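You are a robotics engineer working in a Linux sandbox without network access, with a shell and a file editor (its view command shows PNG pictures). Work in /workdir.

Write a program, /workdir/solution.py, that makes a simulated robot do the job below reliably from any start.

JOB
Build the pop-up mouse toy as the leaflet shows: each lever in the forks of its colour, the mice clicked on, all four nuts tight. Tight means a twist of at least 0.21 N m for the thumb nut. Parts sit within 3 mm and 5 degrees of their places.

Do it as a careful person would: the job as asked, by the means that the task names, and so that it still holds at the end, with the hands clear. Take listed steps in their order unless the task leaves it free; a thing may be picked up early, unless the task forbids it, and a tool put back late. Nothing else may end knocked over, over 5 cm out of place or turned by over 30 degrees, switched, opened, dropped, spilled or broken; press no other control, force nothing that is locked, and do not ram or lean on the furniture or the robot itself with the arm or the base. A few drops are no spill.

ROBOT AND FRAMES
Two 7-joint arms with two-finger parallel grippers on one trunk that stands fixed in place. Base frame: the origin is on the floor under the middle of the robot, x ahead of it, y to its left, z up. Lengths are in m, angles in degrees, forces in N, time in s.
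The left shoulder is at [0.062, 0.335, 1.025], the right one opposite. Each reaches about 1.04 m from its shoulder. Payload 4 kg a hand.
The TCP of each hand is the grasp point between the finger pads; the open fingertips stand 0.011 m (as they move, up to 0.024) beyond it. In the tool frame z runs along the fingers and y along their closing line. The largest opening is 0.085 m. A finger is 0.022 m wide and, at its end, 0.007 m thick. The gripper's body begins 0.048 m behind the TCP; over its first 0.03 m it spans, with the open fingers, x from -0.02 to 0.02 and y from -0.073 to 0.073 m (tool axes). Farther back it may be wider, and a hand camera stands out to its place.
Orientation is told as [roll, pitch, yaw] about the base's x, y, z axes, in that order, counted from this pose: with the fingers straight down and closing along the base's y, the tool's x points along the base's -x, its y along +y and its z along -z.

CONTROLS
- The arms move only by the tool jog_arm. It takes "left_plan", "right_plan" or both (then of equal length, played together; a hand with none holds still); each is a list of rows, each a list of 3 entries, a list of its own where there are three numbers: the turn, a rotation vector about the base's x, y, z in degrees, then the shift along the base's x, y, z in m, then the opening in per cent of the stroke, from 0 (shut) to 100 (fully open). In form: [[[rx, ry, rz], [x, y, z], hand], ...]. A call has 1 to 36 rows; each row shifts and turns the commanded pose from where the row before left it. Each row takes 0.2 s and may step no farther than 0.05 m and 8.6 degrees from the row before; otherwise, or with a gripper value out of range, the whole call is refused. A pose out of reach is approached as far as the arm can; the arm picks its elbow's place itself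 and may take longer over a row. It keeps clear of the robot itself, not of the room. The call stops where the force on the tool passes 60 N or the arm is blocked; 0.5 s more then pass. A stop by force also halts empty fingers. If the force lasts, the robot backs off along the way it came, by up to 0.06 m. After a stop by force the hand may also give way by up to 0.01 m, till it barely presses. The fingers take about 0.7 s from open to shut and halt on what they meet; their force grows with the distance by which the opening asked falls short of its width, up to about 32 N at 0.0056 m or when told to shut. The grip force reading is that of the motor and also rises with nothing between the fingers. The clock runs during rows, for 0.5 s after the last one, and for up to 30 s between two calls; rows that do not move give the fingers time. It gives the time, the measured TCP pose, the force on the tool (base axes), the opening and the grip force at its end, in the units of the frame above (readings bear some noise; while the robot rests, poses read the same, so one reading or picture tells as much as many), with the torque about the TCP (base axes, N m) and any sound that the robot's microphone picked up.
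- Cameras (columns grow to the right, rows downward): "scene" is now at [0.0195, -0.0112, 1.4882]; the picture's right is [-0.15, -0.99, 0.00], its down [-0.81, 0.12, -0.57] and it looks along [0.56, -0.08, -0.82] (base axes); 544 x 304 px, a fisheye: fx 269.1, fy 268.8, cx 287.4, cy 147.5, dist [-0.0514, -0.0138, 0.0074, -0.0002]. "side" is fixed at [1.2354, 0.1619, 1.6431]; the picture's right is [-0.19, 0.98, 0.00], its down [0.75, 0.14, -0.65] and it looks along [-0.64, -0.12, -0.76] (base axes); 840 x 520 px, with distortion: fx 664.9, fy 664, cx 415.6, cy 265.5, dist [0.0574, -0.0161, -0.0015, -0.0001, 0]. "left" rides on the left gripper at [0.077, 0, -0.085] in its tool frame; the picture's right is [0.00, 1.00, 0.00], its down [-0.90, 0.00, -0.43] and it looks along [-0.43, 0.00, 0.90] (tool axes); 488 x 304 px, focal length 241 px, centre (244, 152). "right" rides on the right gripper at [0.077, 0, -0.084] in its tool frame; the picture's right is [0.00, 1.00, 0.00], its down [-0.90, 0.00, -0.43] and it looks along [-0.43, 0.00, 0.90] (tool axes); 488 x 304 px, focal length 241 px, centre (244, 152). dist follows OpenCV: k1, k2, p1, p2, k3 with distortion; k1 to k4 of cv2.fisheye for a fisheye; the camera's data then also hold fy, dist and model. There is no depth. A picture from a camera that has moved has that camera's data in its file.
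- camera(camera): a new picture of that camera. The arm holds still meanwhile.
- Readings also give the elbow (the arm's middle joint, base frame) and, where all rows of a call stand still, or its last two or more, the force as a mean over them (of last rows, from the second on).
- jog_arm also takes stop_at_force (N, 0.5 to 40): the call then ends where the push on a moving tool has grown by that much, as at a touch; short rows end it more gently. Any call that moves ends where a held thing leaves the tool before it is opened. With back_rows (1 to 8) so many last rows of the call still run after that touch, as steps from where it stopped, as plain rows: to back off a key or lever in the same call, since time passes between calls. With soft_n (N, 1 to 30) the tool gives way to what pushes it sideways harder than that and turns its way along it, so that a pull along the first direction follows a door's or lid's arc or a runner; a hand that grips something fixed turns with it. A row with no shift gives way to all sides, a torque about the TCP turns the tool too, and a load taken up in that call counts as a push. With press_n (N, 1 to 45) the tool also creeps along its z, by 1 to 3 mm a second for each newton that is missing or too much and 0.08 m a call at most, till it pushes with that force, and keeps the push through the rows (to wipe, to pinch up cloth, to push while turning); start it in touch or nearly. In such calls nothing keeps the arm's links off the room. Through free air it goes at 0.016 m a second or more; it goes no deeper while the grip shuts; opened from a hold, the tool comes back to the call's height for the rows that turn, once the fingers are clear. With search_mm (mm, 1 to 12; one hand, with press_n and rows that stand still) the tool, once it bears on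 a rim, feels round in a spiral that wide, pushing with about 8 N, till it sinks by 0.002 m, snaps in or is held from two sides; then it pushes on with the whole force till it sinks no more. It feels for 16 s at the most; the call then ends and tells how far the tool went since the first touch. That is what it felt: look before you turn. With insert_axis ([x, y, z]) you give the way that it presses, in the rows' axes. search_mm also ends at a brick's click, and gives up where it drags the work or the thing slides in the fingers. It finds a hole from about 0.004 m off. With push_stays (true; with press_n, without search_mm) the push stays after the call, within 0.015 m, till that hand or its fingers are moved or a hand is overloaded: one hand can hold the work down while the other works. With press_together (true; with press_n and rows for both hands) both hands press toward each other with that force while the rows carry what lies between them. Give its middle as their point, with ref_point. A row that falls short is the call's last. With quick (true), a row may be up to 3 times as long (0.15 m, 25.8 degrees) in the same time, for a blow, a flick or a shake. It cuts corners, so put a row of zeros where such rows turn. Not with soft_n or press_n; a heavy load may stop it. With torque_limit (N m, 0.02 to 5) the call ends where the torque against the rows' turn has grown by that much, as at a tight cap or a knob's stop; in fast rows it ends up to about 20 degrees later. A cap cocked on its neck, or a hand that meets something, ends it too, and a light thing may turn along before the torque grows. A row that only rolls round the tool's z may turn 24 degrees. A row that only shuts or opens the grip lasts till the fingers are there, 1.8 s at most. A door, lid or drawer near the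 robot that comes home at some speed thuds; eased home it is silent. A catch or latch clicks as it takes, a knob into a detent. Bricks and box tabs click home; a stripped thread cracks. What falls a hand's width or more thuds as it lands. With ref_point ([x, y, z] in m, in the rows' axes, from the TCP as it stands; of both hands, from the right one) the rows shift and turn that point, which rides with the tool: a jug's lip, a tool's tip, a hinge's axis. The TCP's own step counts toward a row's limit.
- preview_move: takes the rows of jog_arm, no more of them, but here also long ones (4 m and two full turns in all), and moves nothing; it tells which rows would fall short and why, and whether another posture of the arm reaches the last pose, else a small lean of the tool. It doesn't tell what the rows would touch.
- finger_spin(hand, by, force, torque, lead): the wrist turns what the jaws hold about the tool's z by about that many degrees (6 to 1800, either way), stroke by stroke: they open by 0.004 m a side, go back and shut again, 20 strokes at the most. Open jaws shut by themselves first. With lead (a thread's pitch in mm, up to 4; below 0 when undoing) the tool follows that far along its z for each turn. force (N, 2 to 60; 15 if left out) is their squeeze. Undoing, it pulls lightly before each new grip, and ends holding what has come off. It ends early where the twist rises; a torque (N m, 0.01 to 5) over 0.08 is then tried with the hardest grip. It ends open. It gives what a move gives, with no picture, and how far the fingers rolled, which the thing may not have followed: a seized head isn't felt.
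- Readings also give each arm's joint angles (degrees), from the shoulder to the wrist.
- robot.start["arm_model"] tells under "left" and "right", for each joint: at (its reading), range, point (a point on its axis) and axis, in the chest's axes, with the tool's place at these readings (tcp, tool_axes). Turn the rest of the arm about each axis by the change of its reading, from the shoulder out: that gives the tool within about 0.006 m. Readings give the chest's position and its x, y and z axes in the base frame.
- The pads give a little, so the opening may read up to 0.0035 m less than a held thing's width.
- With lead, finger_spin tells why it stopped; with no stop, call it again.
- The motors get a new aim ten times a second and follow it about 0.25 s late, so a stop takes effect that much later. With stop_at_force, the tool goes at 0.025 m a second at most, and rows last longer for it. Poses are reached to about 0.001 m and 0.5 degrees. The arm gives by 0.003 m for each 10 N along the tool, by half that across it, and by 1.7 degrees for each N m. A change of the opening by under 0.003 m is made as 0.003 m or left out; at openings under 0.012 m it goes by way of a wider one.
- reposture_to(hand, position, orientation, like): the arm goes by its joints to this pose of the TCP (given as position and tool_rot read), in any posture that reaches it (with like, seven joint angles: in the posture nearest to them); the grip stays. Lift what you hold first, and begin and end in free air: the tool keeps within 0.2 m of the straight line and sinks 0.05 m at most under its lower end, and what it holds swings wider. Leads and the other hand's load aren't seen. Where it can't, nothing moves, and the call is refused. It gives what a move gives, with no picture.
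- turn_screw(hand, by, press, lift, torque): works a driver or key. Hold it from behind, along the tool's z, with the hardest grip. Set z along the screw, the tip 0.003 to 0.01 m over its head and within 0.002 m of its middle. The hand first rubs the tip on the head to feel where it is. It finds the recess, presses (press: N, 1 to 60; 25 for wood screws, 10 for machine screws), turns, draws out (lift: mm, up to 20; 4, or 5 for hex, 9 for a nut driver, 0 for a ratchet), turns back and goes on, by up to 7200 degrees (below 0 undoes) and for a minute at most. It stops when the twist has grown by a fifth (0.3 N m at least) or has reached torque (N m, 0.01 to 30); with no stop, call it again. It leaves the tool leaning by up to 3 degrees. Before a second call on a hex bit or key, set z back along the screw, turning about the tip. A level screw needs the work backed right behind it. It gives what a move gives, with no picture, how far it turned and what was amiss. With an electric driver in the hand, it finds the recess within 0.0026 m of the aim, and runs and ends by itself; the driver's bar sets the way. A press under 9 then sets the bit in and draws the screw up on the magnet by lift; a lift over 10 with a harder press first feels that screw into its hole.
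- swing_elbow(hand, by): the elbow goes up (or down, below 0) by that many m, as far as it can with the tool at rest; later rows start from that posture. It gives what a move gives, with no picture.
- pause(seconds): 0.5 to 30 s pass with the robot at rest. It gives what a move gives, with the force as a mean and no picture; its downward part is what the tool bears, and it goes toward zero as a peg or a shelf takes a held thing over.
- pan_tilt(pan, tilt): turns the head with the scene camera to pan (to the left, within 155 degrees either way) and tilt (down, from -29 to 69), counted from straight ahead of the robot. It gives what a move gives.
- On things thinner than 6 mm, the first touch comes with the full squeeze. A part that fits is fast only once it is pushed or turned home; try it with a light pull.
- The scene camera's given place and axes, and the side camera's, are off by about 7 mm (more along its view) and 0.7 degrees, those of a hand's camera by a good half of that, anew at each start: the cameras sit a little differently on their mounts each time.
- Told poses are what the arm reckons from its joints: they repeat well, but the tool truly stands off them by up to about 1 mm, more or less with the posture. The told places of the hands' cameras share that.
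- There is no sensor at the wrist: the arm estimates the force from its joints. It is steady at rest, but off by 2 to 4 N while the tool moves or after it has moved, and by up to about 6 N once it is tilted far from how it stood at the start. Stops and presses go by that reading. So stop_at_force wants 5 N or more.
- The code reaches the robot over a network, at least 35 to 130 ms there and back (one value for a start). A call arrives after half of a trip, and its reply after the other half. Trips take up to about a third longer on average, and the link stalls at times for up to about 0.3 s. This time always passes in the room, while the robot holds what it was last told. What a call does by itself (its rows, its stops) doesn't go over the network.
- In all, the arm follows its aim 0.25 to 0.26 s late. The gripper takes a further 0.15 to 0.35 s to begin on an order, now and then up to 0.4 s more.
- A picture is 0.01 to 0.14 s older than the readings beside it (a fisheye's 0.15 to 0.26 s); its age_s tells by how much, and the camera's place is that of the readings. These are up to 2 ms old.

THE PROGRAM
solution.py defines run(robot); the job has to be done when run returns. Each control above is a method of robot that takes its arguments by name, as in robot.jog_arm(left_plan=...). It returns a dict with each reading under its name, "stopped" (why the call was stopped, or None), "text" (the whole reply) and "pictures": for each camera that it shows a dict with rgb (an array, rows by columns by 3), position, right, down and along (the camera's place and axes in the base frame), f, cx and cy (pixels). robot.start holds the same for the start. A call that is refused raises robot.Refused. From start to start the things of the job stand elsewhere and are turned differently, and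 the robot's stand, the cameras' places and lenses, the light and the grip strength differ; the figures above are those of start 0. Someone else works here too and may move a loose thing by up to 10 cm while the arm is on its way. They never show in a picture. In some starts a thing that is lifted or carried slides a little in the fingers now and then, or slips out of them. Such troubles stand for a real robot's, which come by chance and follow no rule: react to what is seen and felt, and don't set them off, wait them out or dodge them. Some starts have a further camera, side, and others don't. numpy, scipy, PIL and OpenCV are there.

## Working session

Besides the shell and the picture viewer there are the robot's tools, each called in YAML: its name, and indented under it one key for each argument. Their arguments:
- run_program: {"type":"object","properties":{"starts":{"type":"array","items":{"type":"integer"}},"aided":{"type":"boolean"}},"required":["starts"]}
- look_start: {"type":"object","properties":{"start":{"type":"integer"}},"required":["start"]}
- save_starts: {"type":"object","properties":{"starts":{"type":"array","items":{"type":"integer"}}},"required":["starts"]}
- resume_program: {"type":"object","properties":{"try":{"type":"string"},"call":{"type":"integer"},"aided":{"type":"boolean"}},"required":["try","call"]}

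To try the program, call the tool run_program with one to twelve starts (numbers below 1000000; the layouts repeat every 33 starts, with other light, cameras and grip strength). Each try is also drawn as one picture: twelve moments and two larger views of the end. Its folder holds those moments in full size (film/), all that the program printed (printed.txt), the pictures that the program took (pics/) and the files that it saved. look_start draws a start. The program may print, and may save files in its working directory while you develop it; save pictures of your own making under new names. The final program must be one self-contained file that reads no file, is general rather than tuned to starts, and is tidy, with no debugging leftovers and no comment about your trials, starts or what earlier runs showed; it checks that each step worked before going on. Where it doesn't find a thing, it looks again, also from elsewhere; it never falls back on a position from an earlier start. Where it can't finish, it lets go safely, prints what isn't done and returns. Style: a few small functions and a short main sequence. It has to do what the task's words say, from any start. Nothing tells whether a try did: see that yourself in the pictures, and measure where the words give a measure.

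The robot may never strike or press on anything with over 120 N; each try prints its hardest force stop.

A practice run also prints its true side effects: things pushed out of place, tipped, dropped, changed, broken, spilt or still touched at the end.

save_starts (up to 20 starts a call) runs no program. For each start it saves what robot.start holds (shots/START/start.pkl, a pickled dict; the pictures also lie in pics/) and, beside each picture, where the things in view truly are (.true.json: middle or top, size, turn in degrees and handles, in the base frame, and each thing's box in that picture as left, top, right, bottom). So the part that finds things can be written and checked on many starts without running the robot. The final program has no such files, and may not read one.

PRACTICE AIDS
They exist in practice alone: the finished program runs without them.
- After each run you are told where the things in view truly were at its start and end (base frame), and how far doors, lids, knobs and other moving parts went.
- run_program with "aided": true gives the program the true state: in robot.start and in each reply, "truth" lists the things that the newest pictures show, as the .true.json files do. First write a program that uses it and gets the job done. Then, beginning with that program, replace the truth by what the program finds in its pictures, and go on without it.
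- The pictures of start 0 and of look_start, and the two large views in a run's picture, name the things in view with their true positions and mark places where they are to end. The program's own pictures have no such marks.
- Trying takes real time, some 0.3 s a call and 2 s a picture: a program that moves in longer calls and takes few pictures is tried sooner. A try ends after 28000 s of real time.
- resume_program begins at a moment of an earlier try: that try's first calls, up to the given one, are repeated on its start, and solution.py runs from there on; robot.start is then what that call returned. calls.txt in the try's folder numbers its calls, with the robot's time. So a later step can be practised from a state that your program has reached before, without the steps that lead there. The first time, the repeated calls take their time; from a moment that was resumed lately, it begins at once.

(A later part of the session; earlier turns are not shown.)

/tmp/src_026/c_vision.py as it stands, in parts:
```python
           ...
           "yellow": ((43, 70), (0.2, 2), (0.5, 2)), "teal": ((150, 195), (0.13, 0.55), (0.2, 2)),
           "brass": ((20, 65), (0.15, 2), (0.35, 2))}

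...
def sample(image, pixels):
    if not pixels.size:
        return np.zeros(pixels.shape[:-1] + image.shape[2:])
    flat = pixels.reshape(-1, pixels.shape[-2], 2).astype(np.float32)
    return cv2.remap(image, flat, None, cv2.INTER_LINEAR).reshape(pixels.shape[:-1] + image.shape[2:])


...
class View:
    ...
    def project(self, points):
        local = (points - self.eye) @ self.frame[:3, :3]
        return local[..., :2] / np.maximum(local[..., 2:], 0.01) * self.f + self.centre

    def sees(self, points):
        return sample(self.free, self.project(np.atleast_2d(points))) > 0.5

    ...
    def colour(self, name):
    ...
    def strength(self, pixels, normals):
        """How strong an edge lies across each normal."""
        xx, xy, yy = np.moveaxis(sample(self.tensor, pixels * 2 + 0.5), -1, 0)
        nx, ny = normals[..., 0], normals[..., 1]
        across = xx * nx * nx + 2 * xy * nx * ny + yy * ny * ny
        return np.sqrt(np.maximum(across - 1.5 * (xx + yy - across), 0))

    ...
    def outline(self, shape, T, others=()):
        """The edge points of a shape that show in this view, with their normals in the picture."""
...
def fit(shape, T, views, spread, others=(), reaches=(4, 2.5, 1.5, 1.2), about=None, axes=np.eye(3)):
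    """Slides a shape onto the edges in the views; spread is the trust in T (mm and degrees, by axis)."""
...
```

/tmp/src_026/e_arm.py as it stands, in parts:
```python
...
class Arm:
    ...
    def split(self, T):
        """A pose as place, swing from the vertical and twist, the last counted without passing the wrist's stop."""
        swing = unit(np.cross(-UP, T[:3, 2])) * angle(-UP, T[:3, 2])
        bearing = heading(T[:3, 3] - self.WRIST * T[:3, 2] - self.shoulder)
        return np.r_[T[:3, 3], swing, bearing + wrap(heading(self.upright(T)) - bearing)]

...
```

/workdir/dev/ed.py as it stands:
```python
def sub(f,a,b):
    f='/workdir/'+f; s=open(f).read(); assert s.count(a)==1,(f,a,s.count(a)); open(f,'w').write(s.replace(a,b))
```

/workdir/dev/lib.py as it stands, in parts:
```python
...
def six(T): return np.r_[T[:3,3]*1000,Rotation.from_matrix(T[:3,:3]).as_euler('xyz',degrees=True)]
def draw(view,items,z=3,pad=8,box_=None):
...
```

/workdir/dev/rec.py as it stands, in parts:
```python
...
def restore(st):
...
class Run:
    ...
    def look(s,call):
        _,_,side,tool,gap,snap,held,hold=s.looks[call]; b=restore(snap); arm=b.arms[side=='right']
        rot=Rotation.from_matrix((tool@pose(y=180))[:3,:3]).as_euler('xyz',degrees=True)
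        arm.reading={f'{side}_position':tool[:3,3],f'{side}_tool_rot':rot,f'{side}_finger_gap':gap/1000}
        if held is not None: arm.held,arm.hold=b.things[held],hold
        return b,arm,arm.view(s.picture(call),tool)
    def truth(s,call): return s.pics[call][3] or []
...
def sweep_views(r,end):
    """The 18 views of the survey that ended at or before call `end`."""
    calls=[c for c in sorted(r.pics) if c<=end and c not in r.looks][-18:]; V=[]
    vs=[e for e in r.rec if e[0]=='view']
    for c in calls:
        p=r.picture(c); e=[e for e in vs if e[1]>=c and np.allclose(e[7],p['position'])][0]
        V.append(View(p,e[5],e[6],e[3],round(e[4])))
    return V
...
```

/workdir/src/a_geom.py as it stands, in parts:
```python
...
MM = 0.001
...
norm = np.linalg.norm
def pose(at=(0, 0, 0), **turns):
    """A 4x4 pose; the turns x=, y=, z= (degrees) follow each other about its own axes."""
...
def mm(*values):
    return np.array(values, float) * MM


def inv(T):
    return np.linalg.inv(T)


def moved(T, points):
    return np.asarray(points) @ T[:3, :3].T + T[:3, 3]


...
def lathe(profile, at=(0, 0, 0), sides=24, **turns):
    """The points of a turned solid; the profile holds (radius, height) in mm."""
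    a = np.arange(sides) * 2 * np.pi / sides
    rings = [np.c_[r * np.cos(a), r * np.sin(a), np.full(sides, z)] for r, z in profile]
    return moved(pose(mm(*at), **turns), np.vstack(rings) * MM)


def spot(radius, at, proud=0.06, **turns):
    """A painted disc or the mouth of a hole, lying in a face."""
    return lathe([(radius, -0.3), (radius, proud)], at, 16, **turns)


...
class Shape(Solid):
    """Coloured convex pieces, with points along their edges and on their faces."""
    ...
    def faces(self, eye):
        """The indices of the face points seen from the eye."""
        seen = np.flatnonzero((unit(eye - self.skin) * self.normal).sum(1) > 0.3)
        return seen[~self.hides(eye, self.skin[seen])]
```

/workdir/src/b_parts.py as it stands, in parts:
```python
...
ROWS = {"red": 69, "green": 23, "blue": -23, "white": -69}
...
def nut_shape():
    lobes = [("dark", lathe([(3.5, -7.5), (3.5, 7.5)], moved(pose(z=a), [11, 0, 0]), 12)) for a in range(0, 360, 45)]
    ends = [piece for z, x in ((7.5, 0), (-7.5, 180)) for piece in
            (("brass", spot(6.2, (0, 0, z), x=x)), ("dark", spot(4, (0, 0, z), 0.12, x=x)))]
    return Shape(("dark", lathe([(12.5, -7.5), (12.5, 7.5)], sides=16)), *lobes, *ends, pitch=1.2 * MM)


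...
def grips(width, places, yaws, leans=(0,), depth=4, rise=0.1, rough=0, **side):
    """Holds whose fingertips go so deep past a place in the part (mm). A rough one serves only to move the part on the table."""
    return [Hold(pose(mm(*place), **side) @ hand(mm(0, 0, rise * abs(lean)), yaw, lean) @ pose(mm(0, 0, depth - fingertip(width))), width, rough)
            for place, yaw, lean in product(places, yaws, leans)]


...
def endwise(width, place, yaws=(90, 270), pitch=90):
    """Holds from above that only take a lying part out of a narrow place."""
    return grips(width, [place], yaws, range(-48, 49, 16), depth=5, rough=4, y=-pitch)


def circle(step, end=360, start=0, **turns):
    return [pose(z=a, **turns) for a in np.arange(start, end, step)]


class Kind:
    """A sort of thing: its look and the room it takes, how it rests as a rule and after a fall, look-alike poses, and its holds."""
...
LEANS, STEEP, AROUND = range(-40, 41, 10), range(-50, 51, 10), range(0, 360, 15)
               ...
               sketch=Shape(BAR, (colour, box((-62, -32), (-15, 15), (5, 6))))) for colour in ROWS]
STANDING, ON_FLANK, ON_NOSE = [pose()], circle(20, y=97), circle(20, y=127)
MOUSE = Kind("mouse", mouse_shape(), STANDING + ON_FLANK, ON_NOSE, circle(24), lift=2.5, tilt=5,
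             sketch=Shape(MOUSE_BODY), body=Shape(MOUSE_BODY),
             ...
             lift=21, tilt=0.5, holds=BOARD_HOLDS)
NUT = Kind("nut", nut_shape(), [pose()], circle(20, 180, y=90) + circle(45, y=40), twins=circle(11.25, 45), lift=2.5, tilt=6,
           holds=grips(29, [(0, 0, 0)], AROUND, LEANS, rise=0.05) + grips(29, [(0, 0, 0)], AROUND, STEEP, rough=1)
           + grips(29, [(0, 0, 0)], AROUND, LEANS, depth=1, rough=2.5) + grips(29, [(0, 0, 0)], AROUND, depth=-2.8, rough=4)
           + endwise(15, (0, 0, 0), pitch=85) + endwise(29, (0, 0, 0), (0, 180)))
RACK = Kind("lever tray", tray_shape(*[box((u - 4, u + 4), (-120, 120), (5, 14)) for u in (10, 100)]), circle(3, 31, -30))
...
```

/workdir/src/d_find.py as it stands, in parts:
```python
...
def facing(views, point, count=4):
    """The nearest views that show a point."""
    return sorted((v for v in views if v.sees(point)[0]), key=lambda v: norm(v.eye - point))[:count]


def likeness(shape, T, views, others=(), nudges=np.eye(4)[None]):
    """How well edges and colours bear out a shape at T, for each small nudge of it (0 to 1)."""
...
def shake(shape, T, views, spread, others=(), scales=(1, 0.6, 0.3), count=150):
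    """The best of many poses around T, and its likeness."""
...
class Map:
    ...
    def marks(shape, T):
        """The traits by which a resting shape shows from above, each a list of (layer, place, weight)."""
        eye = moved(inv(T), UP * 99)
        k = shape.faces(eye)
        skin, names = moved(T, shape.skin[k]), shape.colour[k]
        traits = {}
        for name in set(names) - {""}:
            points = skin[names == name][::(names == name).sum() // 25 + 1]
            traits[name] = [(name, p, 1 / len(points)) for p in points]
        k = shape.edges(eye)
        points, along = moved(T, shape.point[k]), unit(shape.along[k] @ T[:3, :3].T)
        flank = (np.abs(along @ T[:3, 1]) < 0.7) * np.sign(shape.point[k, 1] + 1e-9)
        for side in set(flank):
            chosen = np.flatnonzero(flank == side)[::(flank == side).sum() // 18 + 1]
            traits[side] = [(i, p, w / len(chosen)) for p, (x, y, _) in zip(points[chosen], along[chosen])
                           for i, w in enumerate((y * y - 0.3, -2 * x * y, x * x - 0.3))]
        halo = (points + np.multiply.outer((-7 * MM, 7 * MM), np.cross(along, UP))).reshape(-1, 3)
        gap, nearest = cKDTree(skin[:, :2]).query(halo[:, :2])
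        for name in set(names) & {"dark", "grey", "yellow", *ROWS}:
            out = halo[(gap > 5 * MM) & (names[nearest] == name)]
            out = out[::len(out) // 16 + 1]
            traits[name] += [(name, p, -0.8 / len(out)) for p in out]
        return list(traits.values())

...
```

View /tmp/o.png

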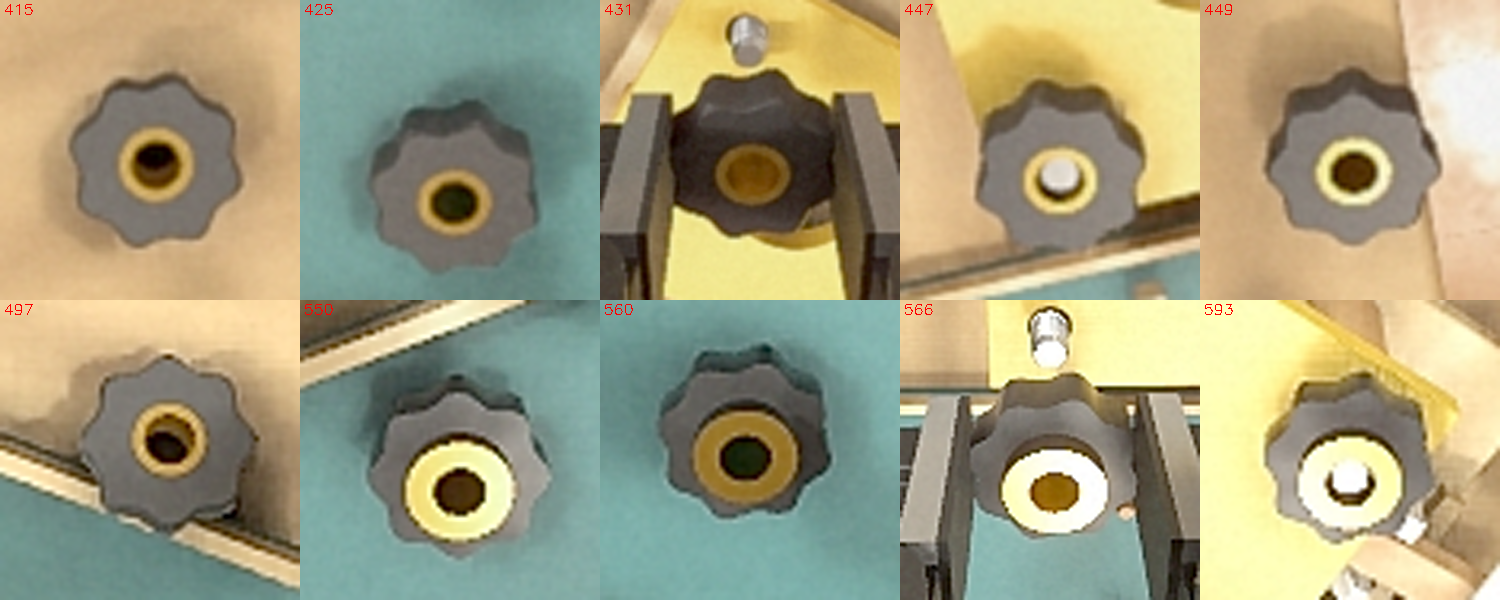

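```bash
cd /workdir/dev; export OMP_NUM_THREADS=1 OPENBLAS_NUM_THREADS=1; cat > nf.py <<'E'
from rec import *
cv2.setNumThreads(1)
def shape(zl=-2.5,zc=-4.5,rh=9,rc=9.5,top=7.5):
    lobes=[("dark",lathe([(3.5,zl),(3.5,top)],moved(pose(z=a),[11,0,0]),12)) for a in range(0,360,45)]
    return Shape(("dark",lathe([(rc,zc),(12.5,zl),(12.5,top)],sides=16)),*lobes,("brass",lathe([(rh,-7.5),(rh,zc)])),("brass",spot(6.2,(0,0,7.5))),
      ("dark",spot(4,(0,0,7.5),.12)),("dark",spot(4,(0,0,-7.5),.12,x=180)),pitch=1.2*MM)
r=Run('021_start154'); cases=[]
for c,p,flip in((425,(562.4,-122.4,762.6),0),(431,None,0),(449,(482.6,-14.9,757.6),0),(455,None,0),(550,(717,-87,762.5),1),(560,(569,-117,762.5),1),(566,(609,2,874),1),(593,(609,3,835.5),1)):
    b,arm,v=r.look(c); p=mm(*p) if p else arm.held.middle
    S=shape()
    sc=[shake(S,pose(p,z=a,x=180*flip),[v],np.array([2,2,1,1,1,5])) for a in (0,11,22,33)]
    T=max(sc,key=lambda x:x[0])[1]; T=fit(S,T,[v],(2,2,2,1,1,5),reaches=(2.5,1.5,1.2)); cases.append((c,v,T)); print(c,six(T),likeness(S,T,[v]))
def total(S):
    o=[]
    for c,v,T in cases:
        T=fit(S,T,[v],(1,1,1,.5,.5,3),reaches=(1.5,1.2)); P,n=v.outline(S,T); g=v.strength(v.project(P),n); o.append((g/(g+7)).mean())
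    return np.array(o)
for k,vals in dict(zl=(-1,-1.5,-2,-2.5,-3,-3.5,-4),zc=(-3,-4,-4.5,-5,-5.5,-6),rh=(8,8.5,9,9.5),rc=(9,10,12)).items():
    for x in vals: t=total(shape(**{k:x})); print(k,x,t,round(t.mean(),4))
S=shape(); ims=[cv2.resize(draw(v,[(S,T)],z=5),(370,370)) for c,v,T in cases]
cv2.imwrite('/tmp/o.png',np.vstack([np.hstack(ims[:4]),np.hstack(ims[4:])]))
E
python nf.py
```

```text
425 [ 563.7  -122.62  764.55   -0.23   -1.45   14.96] [0.78]
431 [676.46 213.95 875.21   0.71  -3.03  14.79] [0.71]
449 [482.49 -15.64 758.9   -0.97  -0.51  -9.65] [0.78]
455 [679.89   7.26 872.99  -0.87  -2.26  17.67] [0.75]
550 [ 717.69  -86.19  766.15 -179.92    0.39   24.2 ] [0.75]
560 [ 570.87 -116.84  765.52  179.08    0.44   14.86] [0.78]
566 [609.91   1.88 874.68 179.41   0.03  30.34] [0.68]
593 [ 609.61    2.81  838.36 -179.5     0.71   23.34] [0.7]
zl -1 [0.63 0.53 0.78 0.58 0.69 0.69 0.68 0.74] 0.664
zl -1.5 [0.64 0.54 0.79 0.6  0.69 0.69 0.68 0.74] 0.6696
zl -2 [0.64 0.54 0.79 0.61 0.69 0.7  0.69 0.75] 0.6763
zl -2.5 [0.64 0.55 0.79 0.62 0.69 0.71 0.68 0.76] 0.6788
zl -3 [0.64 0.55 0.79 0.62 0.69 0.7  0.67 0.75] 0.6761
zl -3.5 [0.65 0.54 0.79 0.61 0.69 0.7  0.63 0.74] 0.6686
zl -4 [0.64 0.54 0.79 0.61 0.68 0.7  0.62 0.73] 0.6625
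zc -3 [0.64 0.55 0.79 0.62 0.69 0.7  0.69 0.76] 0.6792
zc -4 [0.64 0.55 0.79 0.62 0.69 0.71 0.68 0.76] 0.6788
zc -4.5 [0.64 0.55 0.79 0.62 0.69 0.71 0.68 0.76] 0.6788
zc -5 [0.64 0.55 0.79 0.62 0.69 0.71 0.68 0.76] 0.6785
zc -5.5 [0.64 0.55 0.79 0.62 0.7  0.69 0.68 0.75] 0.6764
zc -6 [0.64 0.55 0.79 0.62 0.7  0.7  0.68 0.77] 0.6803
rh 8 [0.64 0.55 0.79 0.62 0.71 0.73 0.7  0.77] 0.6889
rh 8.5 [0.64 0.55 0.79 0.62 0.71 0.73 0.7  0.77] 0.6892
rh 9 [0.64 0.55 0.79 0.62 0.69 0.71 0.68 0.76] 0.6788
rh 9.5 [0.64 0.55 0.79 0.62 0.66 0.68 0.64 0.72] 0.6628
rc 9 [0.64 0.55 0.79 0.62 0.69 0.7  0.69 0.76] 0.6789
rc 10 [0.64 0.55 0.79 0.62 0.69 0.71 0.68 0.76] 0.6788
rc 12 [0.64 0.55 0.79 0.62 0.62 0.63 0.63 0.67] 0.6438
```

View /tmp/o.png

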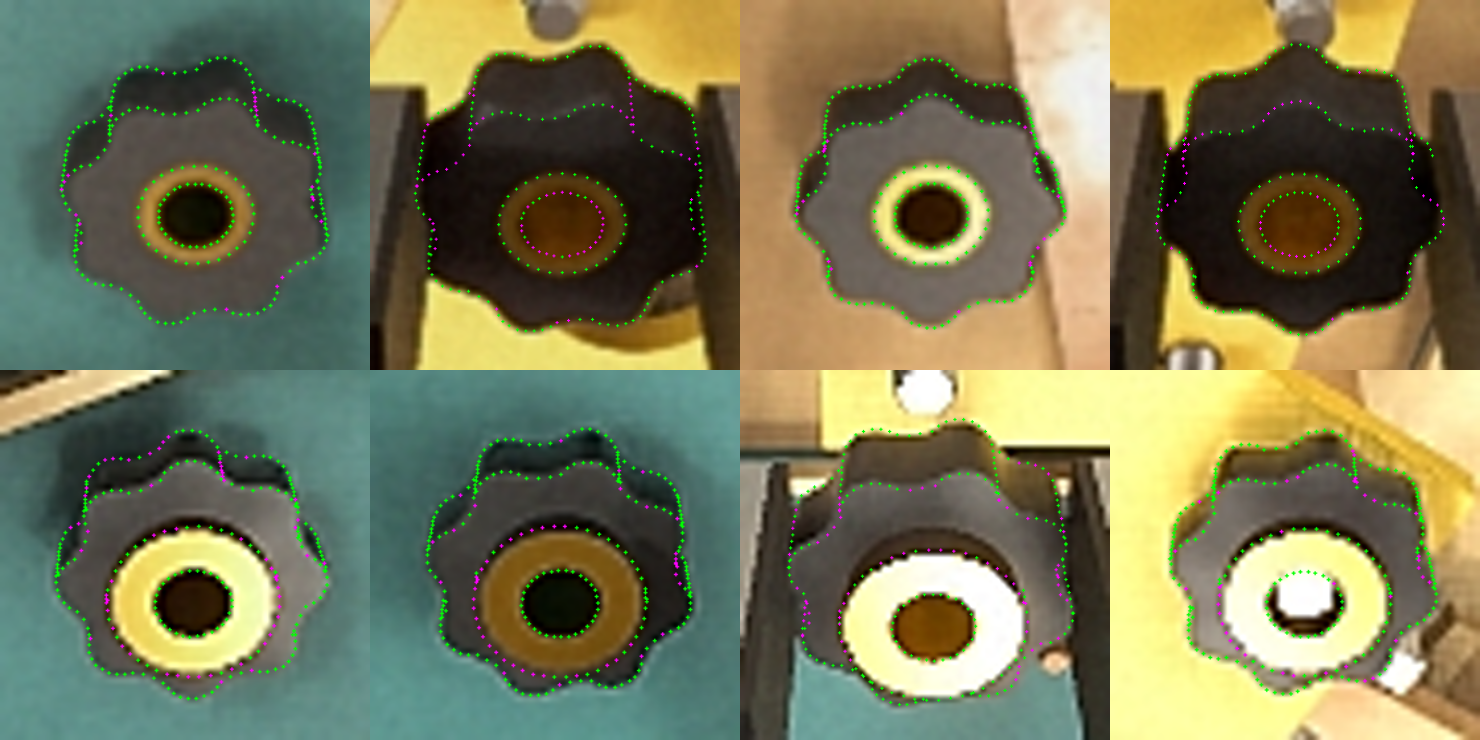

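```bash
cd /workdir/dev; export OMP_NUM_THREADS=1 OPENBLAS_NUM_THREADS=1; cat > nf.py <<'E'
from rec import *
cv2.setNumThreads(1)
D=dict(zl=-1.5,zc=-4.5,rh=8.5,rc=9.5,top=7.5,R=11.3,rl=3.5,rb=12.7,bot=-7.5,ring=6.3,hole=4)
def shape(**k):
    globals().update({**D,**k})
    lobes=[("dark",lathe([(rl,zl),(rl,top)],moved(pose(z=a),[R,0,0]),12)) for a in range(0,360,45)]
    return Shape(("dark",lathe([(rc,zc),(rb,zl),(rb,top)],sides=16)),*lobes,("brass",lathe([(rh,bot),(rh,zc)])),("brass",spot(ring,(0,0,top))),
      ("dark",spot(hole,(0,0,top),.12)),("dark",spot(hole,(0,0,bot),.12,x=180)),pitch=1.2*MM)
r=Run('021_start154'); cases=[]
print([t for t in r.truth(560) if 'nut' in t['name']])
for c,p,flip in((425,(562.4,-122.4,762.5),0),(431,None,0),(449,(482.6,-14.9,757.5),0),(455,None,0),(550,(717,-87,762.5),1),(560,(569,-117,762.5),1),(566,(609,2,874),1),(593,(609,3,835.5),1)):
    b,arm,v=r.look(c); sz=.05 if c not in(431,455,566) else 1; p=mm(*p) if p else arm.held.middle
    S=shape()
    sc=[shake(S,pose(p,z=a,x=180*flip),[v],np.array([2,2,sz,.2,.2,5])) for a in (0,11,22,33)]
    T=max(sc,key=lambda x:x[0])[1]; T=fit(S,T,[v],(2,2,sz,.3,.3,5),reaches=(2.5,1.5,1.2)); cases.append((c,v,T,sz)); print(c,six(T),likeness(S,T,[v]))
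def total(S):
    o=[]
    for c,v,T,sz in cases:
        T=fit(S,T,[v],(1,1,sz,.3,.3,3),reaches=(1.5,1.2)); P,n=v.outline(S,T); g=v.strength(v.project(P),n); o.append((g/(g+20)).mean())
    return np.array(o)
for it in range(3):
  for k in 'R rb rl zl zc rh ring hole'.split():
    xs=D[k]+np.array([-2,-1,0,1,2])*(.4 if k in('zl','zc') else .15); ts=[total(shape(**{k:x})).mean() for x in xs]; D[k]=round(float(xs[np.argmax(ts)]),2)
  print(D,max(ts),flush=True)
S=shape(); ims=[cv2.resize(draw(v,[(S,fit(S,T,[v],(1,1,sz,.3,.3,3),reaches=(1.5,1.2)))],z=5),(370,370)) for c,v,T,sz in cases]
cv2.imwrite('/tmp/o.png',np.vstack([np.hstack(ims[:4]),np.hstack(ims[4:])]))
E
time python nf.py
```

```text
[{'name': 'thumb nut', 'centre': [0.678, 0.005, 0.835], 'size': [0.029, 0.029, 0.015], 'yaw': 97.0, 'tilt': 0, 'foot_top_z': [0.828, 0.843]}, {'name': 'thumb nut', 'centre': [0.569, -0.117, 0.762], 'size': [0.029, 0.029, 0.015], 'yaw': -120.0, 'tilt': 180, 'foot_top_z': [0.755, 0.77]}]
425 [ 562.54 -122.37  762.5    -0.12    0.02   15.12] [0.77]
431 [676.42 214.02 874.98   0.71  -0.28  14.78] [0.68]
449 [482.55 -14.92 757.45  -0.08  -0.09  -9.33] [0.77]
455 [679.69   7.22 872.47  -0.27   0.04  17.5 ] [0.74]
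550 [ 717.09  -87.95  762.48 -179.71    0.12  -20.97] [0.75]
560 [ 569.5  -117.7   762.46 -179.73    0.22   14.78] [0.8]
566 [609.93   1.1  873.96 179.84   0.04  30.39] [0.67]
593 [608.57   4.12 835.38 179.99  -0.15  23.33] [0.72]
{'zl': -2.3, 'zc': -4.5, 'rh': 8.65, 'rc': 9.5, 'top': 7.5, 'R': 11.45, 'rl': 3.5, 'rb': 13.0, 'bot': -7.5, 'ring': 6.3, 'hole': 4.3} 0.5157508426346643
{'zl': -2.3, 'zc': -3.7, 'rh': 8.65, 'rc': 9.5, 'top': 7.5, 'R': 11.3, 'rl': 3.5, 'rb': 13.3, 'bot': -7.5, 'ring': 6.3, 'hole': 4.3} 0.5316165184701187
{'zl': -2.3, 'zc': -3.3, 'rh': 8.65, 'rc': 9.5, 'top': 7.5, 'R': 11.3, 'rl': 3.5, 'rb': 13.3, 'bot': -7.5, 'ring': 6.3, 'hole': 4.3} 0.5317893596665961
real	0m8.883s
user	0m8.690s
sys	0m0.136s
```

View /tmp/o.png

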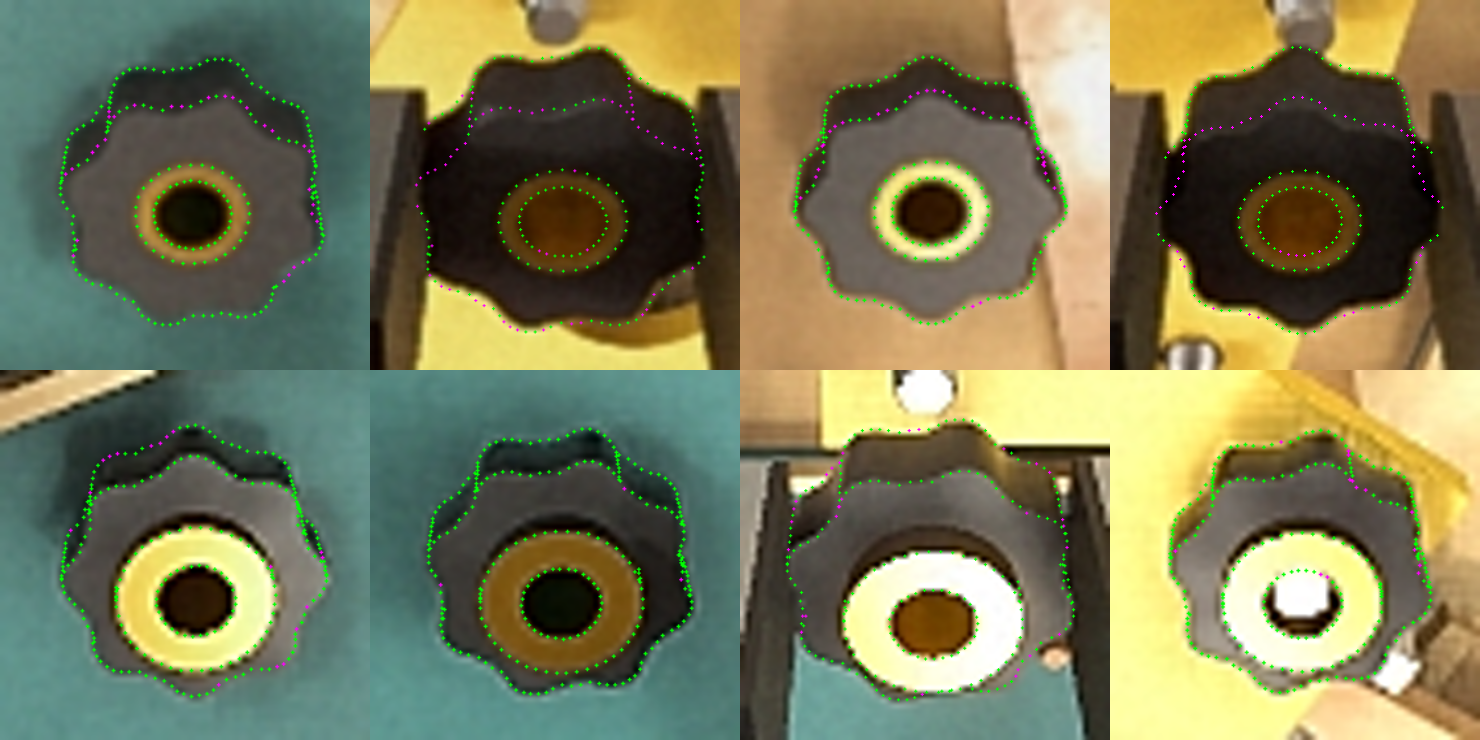

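```bash
cd /workdir; cp -r src /tmp/src_026b; python - <<'E'
import sys; sys.path.insert(0,'/workdir/dev')
from ed import sub
sub('src/b_parts.py','''    lobes = [("dark", lathe([(3.5, -7.5), (3.5, 7.5)], moved(pose(z=a), [11, 0, 0]), 12)) for a in range(0, 360, 45)]
    ends = [piece for z, x in ((7.5, 0), (-7.5, 180)) for piece in
            (("brass", spot(6.2, (0, 0, z), x=x)), ("dark", spot(4, (0, 0, z), 0.12, x=x)))]
    return Shape(("dark", lathe([(12.5, -7.5), (12.5, 7.5)], sides=16)), *lobes, *ends, pitch=1.2 * MM)
''','''    lobes = [("dark", lathe([(3.5, -2.3), (3.5, 7.5)], moved(pose(z=a), [11.2, 0, 0]), 12)) for a in range(0, 360, 45)]
    hub = [("brass", lathe([(8.6, -7.5), (8.6, -4)])), ("brass", spot(6.3, (0, 0, 7.5)))]
    bore = [("dark", spot(4.2, (0, 0, z), 0.12, x=x)) for z, x in ((7.5, 0), (-7.5, 180))]
    return Shape(("dark", lathe([(9.5, -4), (13, -2.3), (13, 7.5)], sides=16)), *lobes, *hub, *bore, pitch=1.2 * MM)
''')
E
cd dev; export OMP_NUM_THREADS=1 OPENBLAS_NUM_THREADS=1; cat > ncol.py <<'E'
from rec import *
cv2.setNumThreads(1)
def stat(T,V):
    S=NUT.shape; o=[]
    for v in facing(V,T[:3,3]):
        k=S.faces(moved(inv(T),v.eye)); k=k[(S.colour[k]!='brass')&(norm(S.skin[k,:2],axis=1)>7)]; P=moved(T,S.skin[k]); P=P[v.sees(P)]
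        if len(P): o.append(sample(v.hsv,v.project(P)))
    o=np.vstack(o); return np.r_[np.percentile(o[:,1],[25,50,75]),np.percentile(o[:,2],[25,50,75])]
for run in sorted(os.listdir('/workdir/runs')):
    if run[:3]<'019' or not os.path.exists(f'/workdir/runs/{run}/rec.pkl'): continue
    r=Run(run); c=min(r.states)
    if c>50: continue
    b=restore(r.states[c][0]); V=sweep_views(r,c)
    print(run,*[stat(t.pose,V) for t in b.loose if t.kind is NUT][:3],flush=True)
r=Run('026_start178')
for c in (627,728,776,824):
    b=restore(r.states[c][0]); V=sweep_views(r,c)
    print(c,*[(six(t.pose)[:3],stat(t.pose,V)) for t in b.loose if t.kind is NUT])
E
time python ncol.py
```

```text
Traceback (most recent call last):
  File "/workdir/dev/ncol.py", line 13, in <module>
    b=restore(r.states[c][0]); V=sweep_views(r,c)
                                 ~~~~~~~~~~~^^^^^
  File "/workdir/dev/rec.py", line 52, in sweep_views
    p=r.picture(c); e=[e for e in vs if e[1]>=c and np.allclose(e[7],p['position'])][0]
  File "/workdir/dev/rec.py", line 24, in picture
    fs=sorted(glob.glob(f'{s.dir}/pics/*.png'),key=lambda f:int(os.path.basename(f).split('_')[0]))[-len(s.pics):]; f=fs[sorted(s.pics).index(call)]; return dict(s.pics[call][2],rgb=cv2.imread(f)[...,::-1].copy())
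                                                                                                                      ~~^^^^^^^^^^^^^^^^^^^^^^^^^^^^
IndexError: list index out of range

real	0m1.358s
user	0m1.189s
sys	0m0.119s
```

```bash
cd /workdir/dev; export OMP_NUM_THREADS=1 OPENBLAS_NUM_THREADS=1; for d in ../runs/0[12]*; do echo -n "$(basename $d):$(ls $d/pics 2>/dev/null | grep -c png) "; done; echo; df -h /workdir | tail -1; sed -i "s/if run\[:3\]<'019' or/if run[:3]<'021' or/" ncol.py; time python ncol.py
```

```text
010_start101:0 011_start100:0 011_start101:0 011_start104:0 012_start104:0 013_start104:0 014_start101:0 015_start101:0 016_start132:0 016_start133:0 016_start134:0 016_start135:0 016_start136:0 016_start137:0 017_start132:0 017_start134:0 017_start137:0 018_start138:0 018_start139:0 018_start140:0 018_start156:0 019_start137:0 019_start152:0 019_start161:0 019_start162:0 020_start161:79 021_start141:149 021_start142:108 021_start143:221 021_start144:116 021_start154:112 021_start155:91 022_start143:23 023_start145:343 023_start146:190 023_start147:341 023_start148:407 024_start146:27 025_start149:110 025_start150:252 025_start151:88 025_start153:147 025_start157:131 025_start158:105 026_start159:95 026_start160:114 026_start163:110 026_start164:269 026_start178:292 026_start179:148 
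/dev/vda        252G  3.1G   79G   4% /Traceback (most recent call last):
  File "/workdir/dev/ncol.py", line 14, in <module>
    print(run,*[stat(t.pose,V) for t in b.loose if t.kind is NUT][:3],flush=True)
                ~~~~^^^^^^^^^^
  File "/workdir/dev/ncol.py", line 8, in stat
    o=np.vstack(o); return np.r_[np.percentile(o[:,1],[25,50,75]),np.percentile(o[:,2],[25,50,75])]
    return _nx.concatenate(arrs, 0, dtype=dtype, casting=casting)
           ~~~~~~~~~~~~~~~^^^^^^^^^^^^^^^^^^^^^^^^^^^^^^^^^^^^^^^
ValueError: need at least one array to concatenate

real	0m2.176s
user	0m1.949s
sys	0m0.182s
```

```bash
cd /workdir/dev; export OMP_NUM_THREADS=1 OPENBLAS_NUM_THREADS=1; sed -i 's/axis=1)>7)/axis=1)>.007)/' ncol.py; time python ncol.py
```

```text
021_start141 [0.08 0.12 0.28 0.32 0.34 0.4 ] [0.07 0.14 0.32 0.32 0.38 0.41] [0.06 0.11 0.22 0.33 0.37 0.45]
021_start142 [0.11 0.18 0.28 0.32 0.37 0.47] [0.08 0.15 0.25 0.33 0.36 0.47] [0.43 0.53 0.55 0.57 0.92 0.99]
021_start143 [0.05 0.11 0.22 0.34 0.38 0.48] [0.07 0.15 0.27 0.24 0.3  0.37] [0.06 0.15 0.27 0.28 0.33 0.39]
021_start144 [0.07 0.14 0.24 0.33 0.38 0.48] [0.09 0.17 0.31 0.3  0.35 0.4 ] [0.04 0.08 0.17 0.32 0.36 0.45]
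021_start154 [0.08 0.13 0.29 0.29 0.34 0.39] [0.13 0.23 0.33 0.29 0.32 0.34] [0.05 0.07 0.13 0.34 0.37 0.41]
021_start155 [0.06 0.13 0.29 0.29 0.31 0.37] [0.08 0.19 0.33 0.22 0.26 0.34] [0.05 0.12 0.24 0.29 0.32 0.39]
023_start145 [0.05 0.11 0.25 0.24 0.29 0.33] [0.05 0.12 0.29 0.24 0.26 0.32] [0.05 0.14 0.27 0.28 0.3  0.39]
023_start146 [0.07 0.15 0.3  0.29 0.35 0.41] [0.03 0.06 0.14 0.31 0.35 0.41] [0.07 0.12 0.24 0.25 0.33 0.39]
023_start147 [0.1  0.17 0.29 0.25 0.27 0.33] [0.07 0.14 0.27 0.27 0.31 0.4 ] [0.05 0.07 0.15 0.31 0.34 0.39]
023_start148 [0.06 0.14 0.26 0.25 0.29 0.34] [0.04 0.09 0.18 0.24 0.3  0.32] [0.03 0.07 0.16 0.24 0.26 0.31]
025_start149 [0.11 0.19 0.31 0.27 0.33 0.35] [0.12 0.2  0.32 0.26 0.27 0.32] [0.08 0.11 0.2  0.22 0.28 0.34]
025_start150 [0.07 0.15 0.28 0.26 0.32 0.36] [0.05 0.1  0.24 0.36 0.4  0.49] [0.05 0.06 0.11 0.31 0.4  0.53]
025_start151 [0.07 0.15 0.28 0.21 0.35 0.38] [0.05 0.11 0.23 0.26 0.32 0.36] [0.04 0.06 0.12 0.24 0.32 0.38]
025_start153 [0.11 0.22 0.32 0.24 0.28 0.33] [0.1  0.17 0.27 0.26 0.3  0.34] [0.05 0.08 0.16 0.24 0.32 0.38]
025_start157 [0.09 0.17 0.3  0.25 0.31 0.39] [0.1  0.17 0.28 0.27 0.3  0.39] [0.09 0.16 0.29 0.23 0.28 0.34]
025_start158 [0.06 0.13 0.26 0.29 0.36 0.39] [0.05 0.11 0.22 0.31 0.34 0.41] [0.06 0.13 0.25 0.29 0.34 0.41]
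026_start159 [0.08 0.16 0.27 0.3  0.35 0.4 ] [0.09 0.15 0.26 0.26 0.35 0.41] [0.07 0.14 0.26 0.32 0.37 0.42]
026_start160 [0.04 0.12 0.24 0.26 0.31 0.36] [0.02 0.07 0.16 0.3  0.33 0.36] [0.04 0.11 0.24 0.29 0.31 0.37]
026_start163 [0.04 0.1  0.24 0.33 0.37 0.47] [0.05 0.12 0.24 0.26 0.3  0.36] [0.02 0.05 0.12 0.28 0.35 0.38]
026_start164 [0.04 0.07 0.14 0.27 0.3  0.35] [0.03 0.06 0.13 0.26 0.28 0.34] [0.07 0.13 0.24 0.23 0.25 0.31]
026_start178 [0.06 0.13 0.26 0.29 0.35 0.4 ] [0.13 0.23 0.34 0.26 0.29 0.32] [0.06 0.11 0.23 0.32 0.36 0.53]
026_start179 [0.09 0.17 0.29 0.29 0.36 0.41] [0.04 0.06 0.14 0.34 0.36 0.41] [0.04 0.07 0.14 0.3  0.37 0.44]
627 (array([ 763.8 , -354.8 ,  761.52]), array([0.1 , 0.22, 0.3 , 0.27, 0.29, 0.32])) (array([ 439.21, -305.95,  758.57]), array([0.06, 0.12, 0.23, 0.35, 0.4 , 0.46])) (array([ 695.78, -638.86,  760.28]), array([0.43, 0.43, 0.44, 0.38, 0.42, 0.46]))
728 (array([ 728.74, -634.23,  770.15]), array([0.43, 0.44, 0.45, 0.36, 0.39, 0.43]))
776 (array([ 727.9 , -635.27,  764.71]), array([0.43, 0.44, 0.45, 0.33, 0.36, 0.42]))
824
real	0m24.646s
user	0m23.650s
sys	0m0.522s
```

```bash
cd /workdir; python - <<'E'
import sys; sys.path.insert(0,'/workdir/dev')
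from ed import sub
sub('src/b_parts.py','''    lobes = [("dark", lathe([(3.5, -2.3)''','''    lobes = [("slate", lathe([(3.5, -2.3)''')
sub('src/b_parts.py','''    return Shape(("dark", lathe([(9.5, -4)''','''    return Shape(("slate", lathe([(9.5, -4)''')
sub('src/c_vision.py','''"brass": ((20, 65), (0.15, 2), (0.35, 2))}''','''"brass": ((20, 65), (0.15, 2), (0.35, 2)), "slate": (None, (-1, 0.36), (-1, 0.5))}''')
sub('src/d_find.py','''{"dark", "grey", "yellow", *ROWS}''','''{"slate", "grey", "yellow", *ROWS}''')
sub('src/b_parts.py','''STANDING, ON_FLANK, ON_NOSE = [pose()], circle(20, y=97), circle(20, y=127)''',
'''STANDING, ON_FLANK, ON_NOSE = [pose()], circle(20, y=97), circle(20, y=127)
LEANING, ON_EDGE, ON_HEAD = circle(45, y=25), [T @ pose(z=22.5) for T in circle(20, y=90)], [pose(x=180)]''')
sub('src/b_parts.py','''NUT = Kind("nut", nut_shape(), [pose()], circle(20, 180, y=90) + circle(45, y=40), twins=circle(11.25, 45), lift=2.5, tilt=6,
           holds=grips(29, [(0, 0, 0)], AROUND, LEANS, rise=0.05) + grips(29, [(0, 0, 0)], AROUND, STEEP, rough=1)
           + grips(29, [(0, 0, 0)], AROUND, LEANS, depth=1, rough=2.5) + grips(29, [(0, 0, 0)], AROUND, depth=-2.8, rough=4)
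           + endwise(15, (0, 0, 0), pitch=85) + endwise(29, (0, 0, 0), (0, 180)))''',
'''NUT = Kind("nut", nut_shape(), STANDING, LEANING + circle(45, y=45) + ON_EDGE + ON_HEAD, circle(11.25, 45), lift=2.5, tilt=6,
           holds=grips(29, [(0, 0, 0)], AROUND, LEANS, rise=0.05) + grips(29, [(0, 0, 0)], AROUND, STEEP, rough=1)
           + grips(29, [(0, 0, 0)], AROUND, LEANS, depth=1, rough=2.5) + grips(29, [(0, 0, 0)], AROUND, depth=-2.8, rough=4)
           + grips(29, [(0, 0, -1)], AROUND, STEEP, rough=1, x=180))''')
E
grep -n "endwise" src/*.py; cd dev; cat p1.py; cat syn.py | head -60
```

```text
src/b_parts.py:115:def endwise(width, place, yaws=(90, 270), pitch=90):
src/b_parts.py:156:             + [hold for pitch in (78, 102) for hold in endwise(25, (3, 0, 17), range(15, 360, 30), pitch)])
src/b_parts.py:159:              + crosswise(20, [(0, 0, z) for z in (-15, 0, 15)]) + endwise(56, (0, 0, 0), pitch=85))
# p1.py RUN CALL kindname: plan for the part nearest to the base, at growing stuck
from rec import *
r=Run(sys.argv[1]); b=restore(r.states[int(sys.argv[2])][0]); p=min((t for t in b.loose if t.kind.name==sys.argv[3]),key=lambda t:norm(t.middle-b.base.middle))
for k in range(5):
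    t0=time.time()
    try: m=b.plan(p); print(b.stuck,m.arm.side,m.width,six(m.pick),angle(m.pick[:3,2],-UP),six(m.put),m.final,b.clearance(m.pick,m.width and m.width+6,b.obstacles(p)),time.time()-t0); break
    except Mishap as e: print(e,time.time()-t0)
m=b.plan(b.base,[b.base.pose],direct=True); print('base',m.arm.side,six(inv(b.base.pose)@m.pick),b.clearance(m.pick,34,b.obstacles(b.base)))
# composites a fallen part into recorded survey views
from rec import *
import copy
cv2.setNumThreads(1)
def piece_colours(shape):
    return [shape.colour[np.argmin(norm(shape.skin-h.points.mean(0),axis=1)+9*(np.abs((shape.skin@h.equations[:,:3].T+h.equations[:,3]).max(1))>1e-6))] for h in shape.hulls]
def heightfield(b):
    H=np.zeros((400,750),np.float32); g=np.stack(np.meshgrid(np.arange(400)*.002+.3,np.arange(750)*.002-.75,indexing='ij'),-1)
    H[:]=b.floor(np.dstack([g,np.full((400,750),TABLE+.1)]).reshape(-1,3)).reshape(400,750)
    for t in b.things:
        P=np.vstack([moved(t.pose,t.shape.skin),moved(t.pose,t.shape.point)]); i=((P[:,:2]-[.3,-.75])/.002).round().astype(int); ok=(i[:,0]<400)&(i[:,0]>=0)
        np.maximum.at(H,(i[ok,0],i[ok,1]),P[ok,2])
    return cv2.morphologyEx(H,cv2.MORPH_CLOSE,np.ones((3,3)))
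def fall(b,kind,rng,H,near=None):
    pts=np.vstack([kind.shape.point,kind.shape.corners]); com=mm(0,0,3) if kind in LEVERS else kind.shape.hulls[0].points.mean(0)*[1,1,.7]
    def rest(Rm,xy):
        P=(pts-com)@Rm.T; i=((P[:,:2]+xy-[.3,-.75])/.002).round().astype(int).clip(0,[399,749]); return (H[i[:,0],i[:,1]]-P[:,2]).max()
    while True:
        xy=rng.uniform([.47,-.42],[.76,.42]) if near is None else near+rng.normal(size=2)*.04
        Rm=pose(z=rng.uniform(0,360),x=rng.uniform(0,360))[:3,:3] if kind in LEVERS else Rotation.random(random_state=rng).as_matrix(); z=rest(Rm,xy)
        for k in range(2500):
            s=rng.choice([1,.4,.15]); R2=Rotation.from_rotvec(rng.normal(size=3)*4*s*[1,1,.5],degrees=True).as_matrix()@Rm; xy2=xy+rng.normal(size=2)*.0012*s; z2=rest(R2,xy2)
            if z2<z-2e-6: Rm,xy,z=R2,xy2,z2
        T=pose(); T[:3,:3]=Rm; T[:3,3]=np.r_[xy,z]-Rm@com
        if .43<xy[0]<.8 and z<TABLE+.06: return T
def palette(V,b,kind):
    t=[t for t in b.things if t.kind is kind][0]; out={}
    for v in facing(V,t.middle,3):
        k=kind.shape.faces(moved(inv(t.pose),v.eye)); P=moved(t.pose,kind.shape.skin[k]); c=sample(v.rgb,v.project(P))
        for n in set(kind.shape.colour[k]): out.setdefault(n,[]).append(c[(kind.shape.colour[k]==n)&v.sees(P)])
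    out={n:np.percentile(np.vstack(c),60,axis=0) for n,c in out.items() if len(np.vstack(c))}; out['']=np.array([35,35,35.]); return out
def paint(v,kind,T,pal,cols,b,rng,gains):
    q=v.project(moved(T,kind.shape.corners)); lo=np.maximum(q.min(0)-14,0).astype(int); hi=np.minimum(q.max(0)+14,[488,304]).astype(int)
    if (hi-lo<6).any(): return v
    S=3; X,Y=np.meshgrid((np.arange((hi[0]-lo[0])*S)+.5)/S-.5+lo[0],(np.arange((hi[1]-lo[1])*S)+.5)/S-.5+lo[1])
    rays=unit(np.dstack([(X-v.centre[0])/v.f,(Y-v.centre[1])/v.f,np.ones_like(X)]).reshape(-1,3)@v.frame[:3,:3].T); Ti=inv(T); e=moved(Ti,v.eye); r=(rays@Ti[:3,:3].T).astype(np.float32)
    depth=np.full(len(r),9.); col=np.zeros((len(r),3)); L=unit(np.array([.3,.2,1]))
    for h,c in zip(kind.shape.hulls,cols):
        E=np.unique(h.equations.round(7),axis=0); rate=r@E[:,:3].T+1e-9; t=-(E[:,:3]@e+E[:,3])/rate
        en=np.where(rate<0,t,0); k=en.argmax(1); en=en.max(1); hit=(np.where(rate>0,t,9).min(1)>en)&(en<depth)
        n=E[k[hit],:3]@T[:3,:3].T; depth[hit]=en[hit]; col[hit]=pal.get(c,pal[''])*(.58+.42*np.maximum(n@L,0)+.12*np.minimum(n[:,2],0))[:,None]
    hit=depth<9; P=v.eye+rays[hit]*depth[hit,None]; hit[hit]=v.bare(P,screens(b.things,kind.shape,T,[v]))
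    small=lambda a:cv2.GaussianBlur(cv2.resize(a.reshape(*X.shape,-1).astype(np.float32),tuple(map(int,hi-lo)),interpolation=cv2.INTER_AREA),(0,0),.45)
    a=small(hit*1.)[...,None]; c=small(col*hit[:,None])
    F=moved(T,kind.shape.cloud); F[:,2]=b.floor(F); sh=np.zeros((304,488),np.float32); i=v.project(F+[-.003,-.002,0]).round().astype(int).clip(0,[487,303]); sh[i[:,1],i[:,0]]=1
    sh=cv2.GaussianBlur(cv2.dilate(sh,np.ones((3,3))),(0,0),3)*v.free
    rgb=v.rgb*(1-.28*sh[...,None]); rgb[lo[1]:hi[1],lo[0]:hi[0]]=rgb[lo[1]:hi[1],lo[0]:hi[0]]*(1-a)+c+a*rng.normal(size=c.shape)*2.5
    return View(dict(rgb=rgb.clip(0,255),f=v.f,cx=v.centre[0]+.5,cy=v.centre[1]+.5),v.frame,gains,v.tool,85)
RUNS=['019_start161','019_start152','019_start162','019_start137','018_start138','018_start139','018_start140','018_start156']
_C={}
def scene(run):
    if run not in _C:
        r=Run(run); call=min(r.states); V=sweep_views(r,call); b=restore(r.states[call][0]); _C.clear(); _C[run]=V,b,heightfield(b)
    return _C[run]
def case(i,kind=None):
    rng=np.random.default_rng(i); V,b,H=scene(RUNS[i//4%8]); kind=kind or LEVERS[i%4]
    T=fall(b,kind,rng,H); pal=palette(V,b,kind); cols=piece_colours(kind.shape)
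    return kind,T,[paint(v,kind,T,pal,cols,b,rng,b.arms[j//9].gains) for j,v in enumerate(V)],b
if __name__=='__main__':
    ims=[]
```

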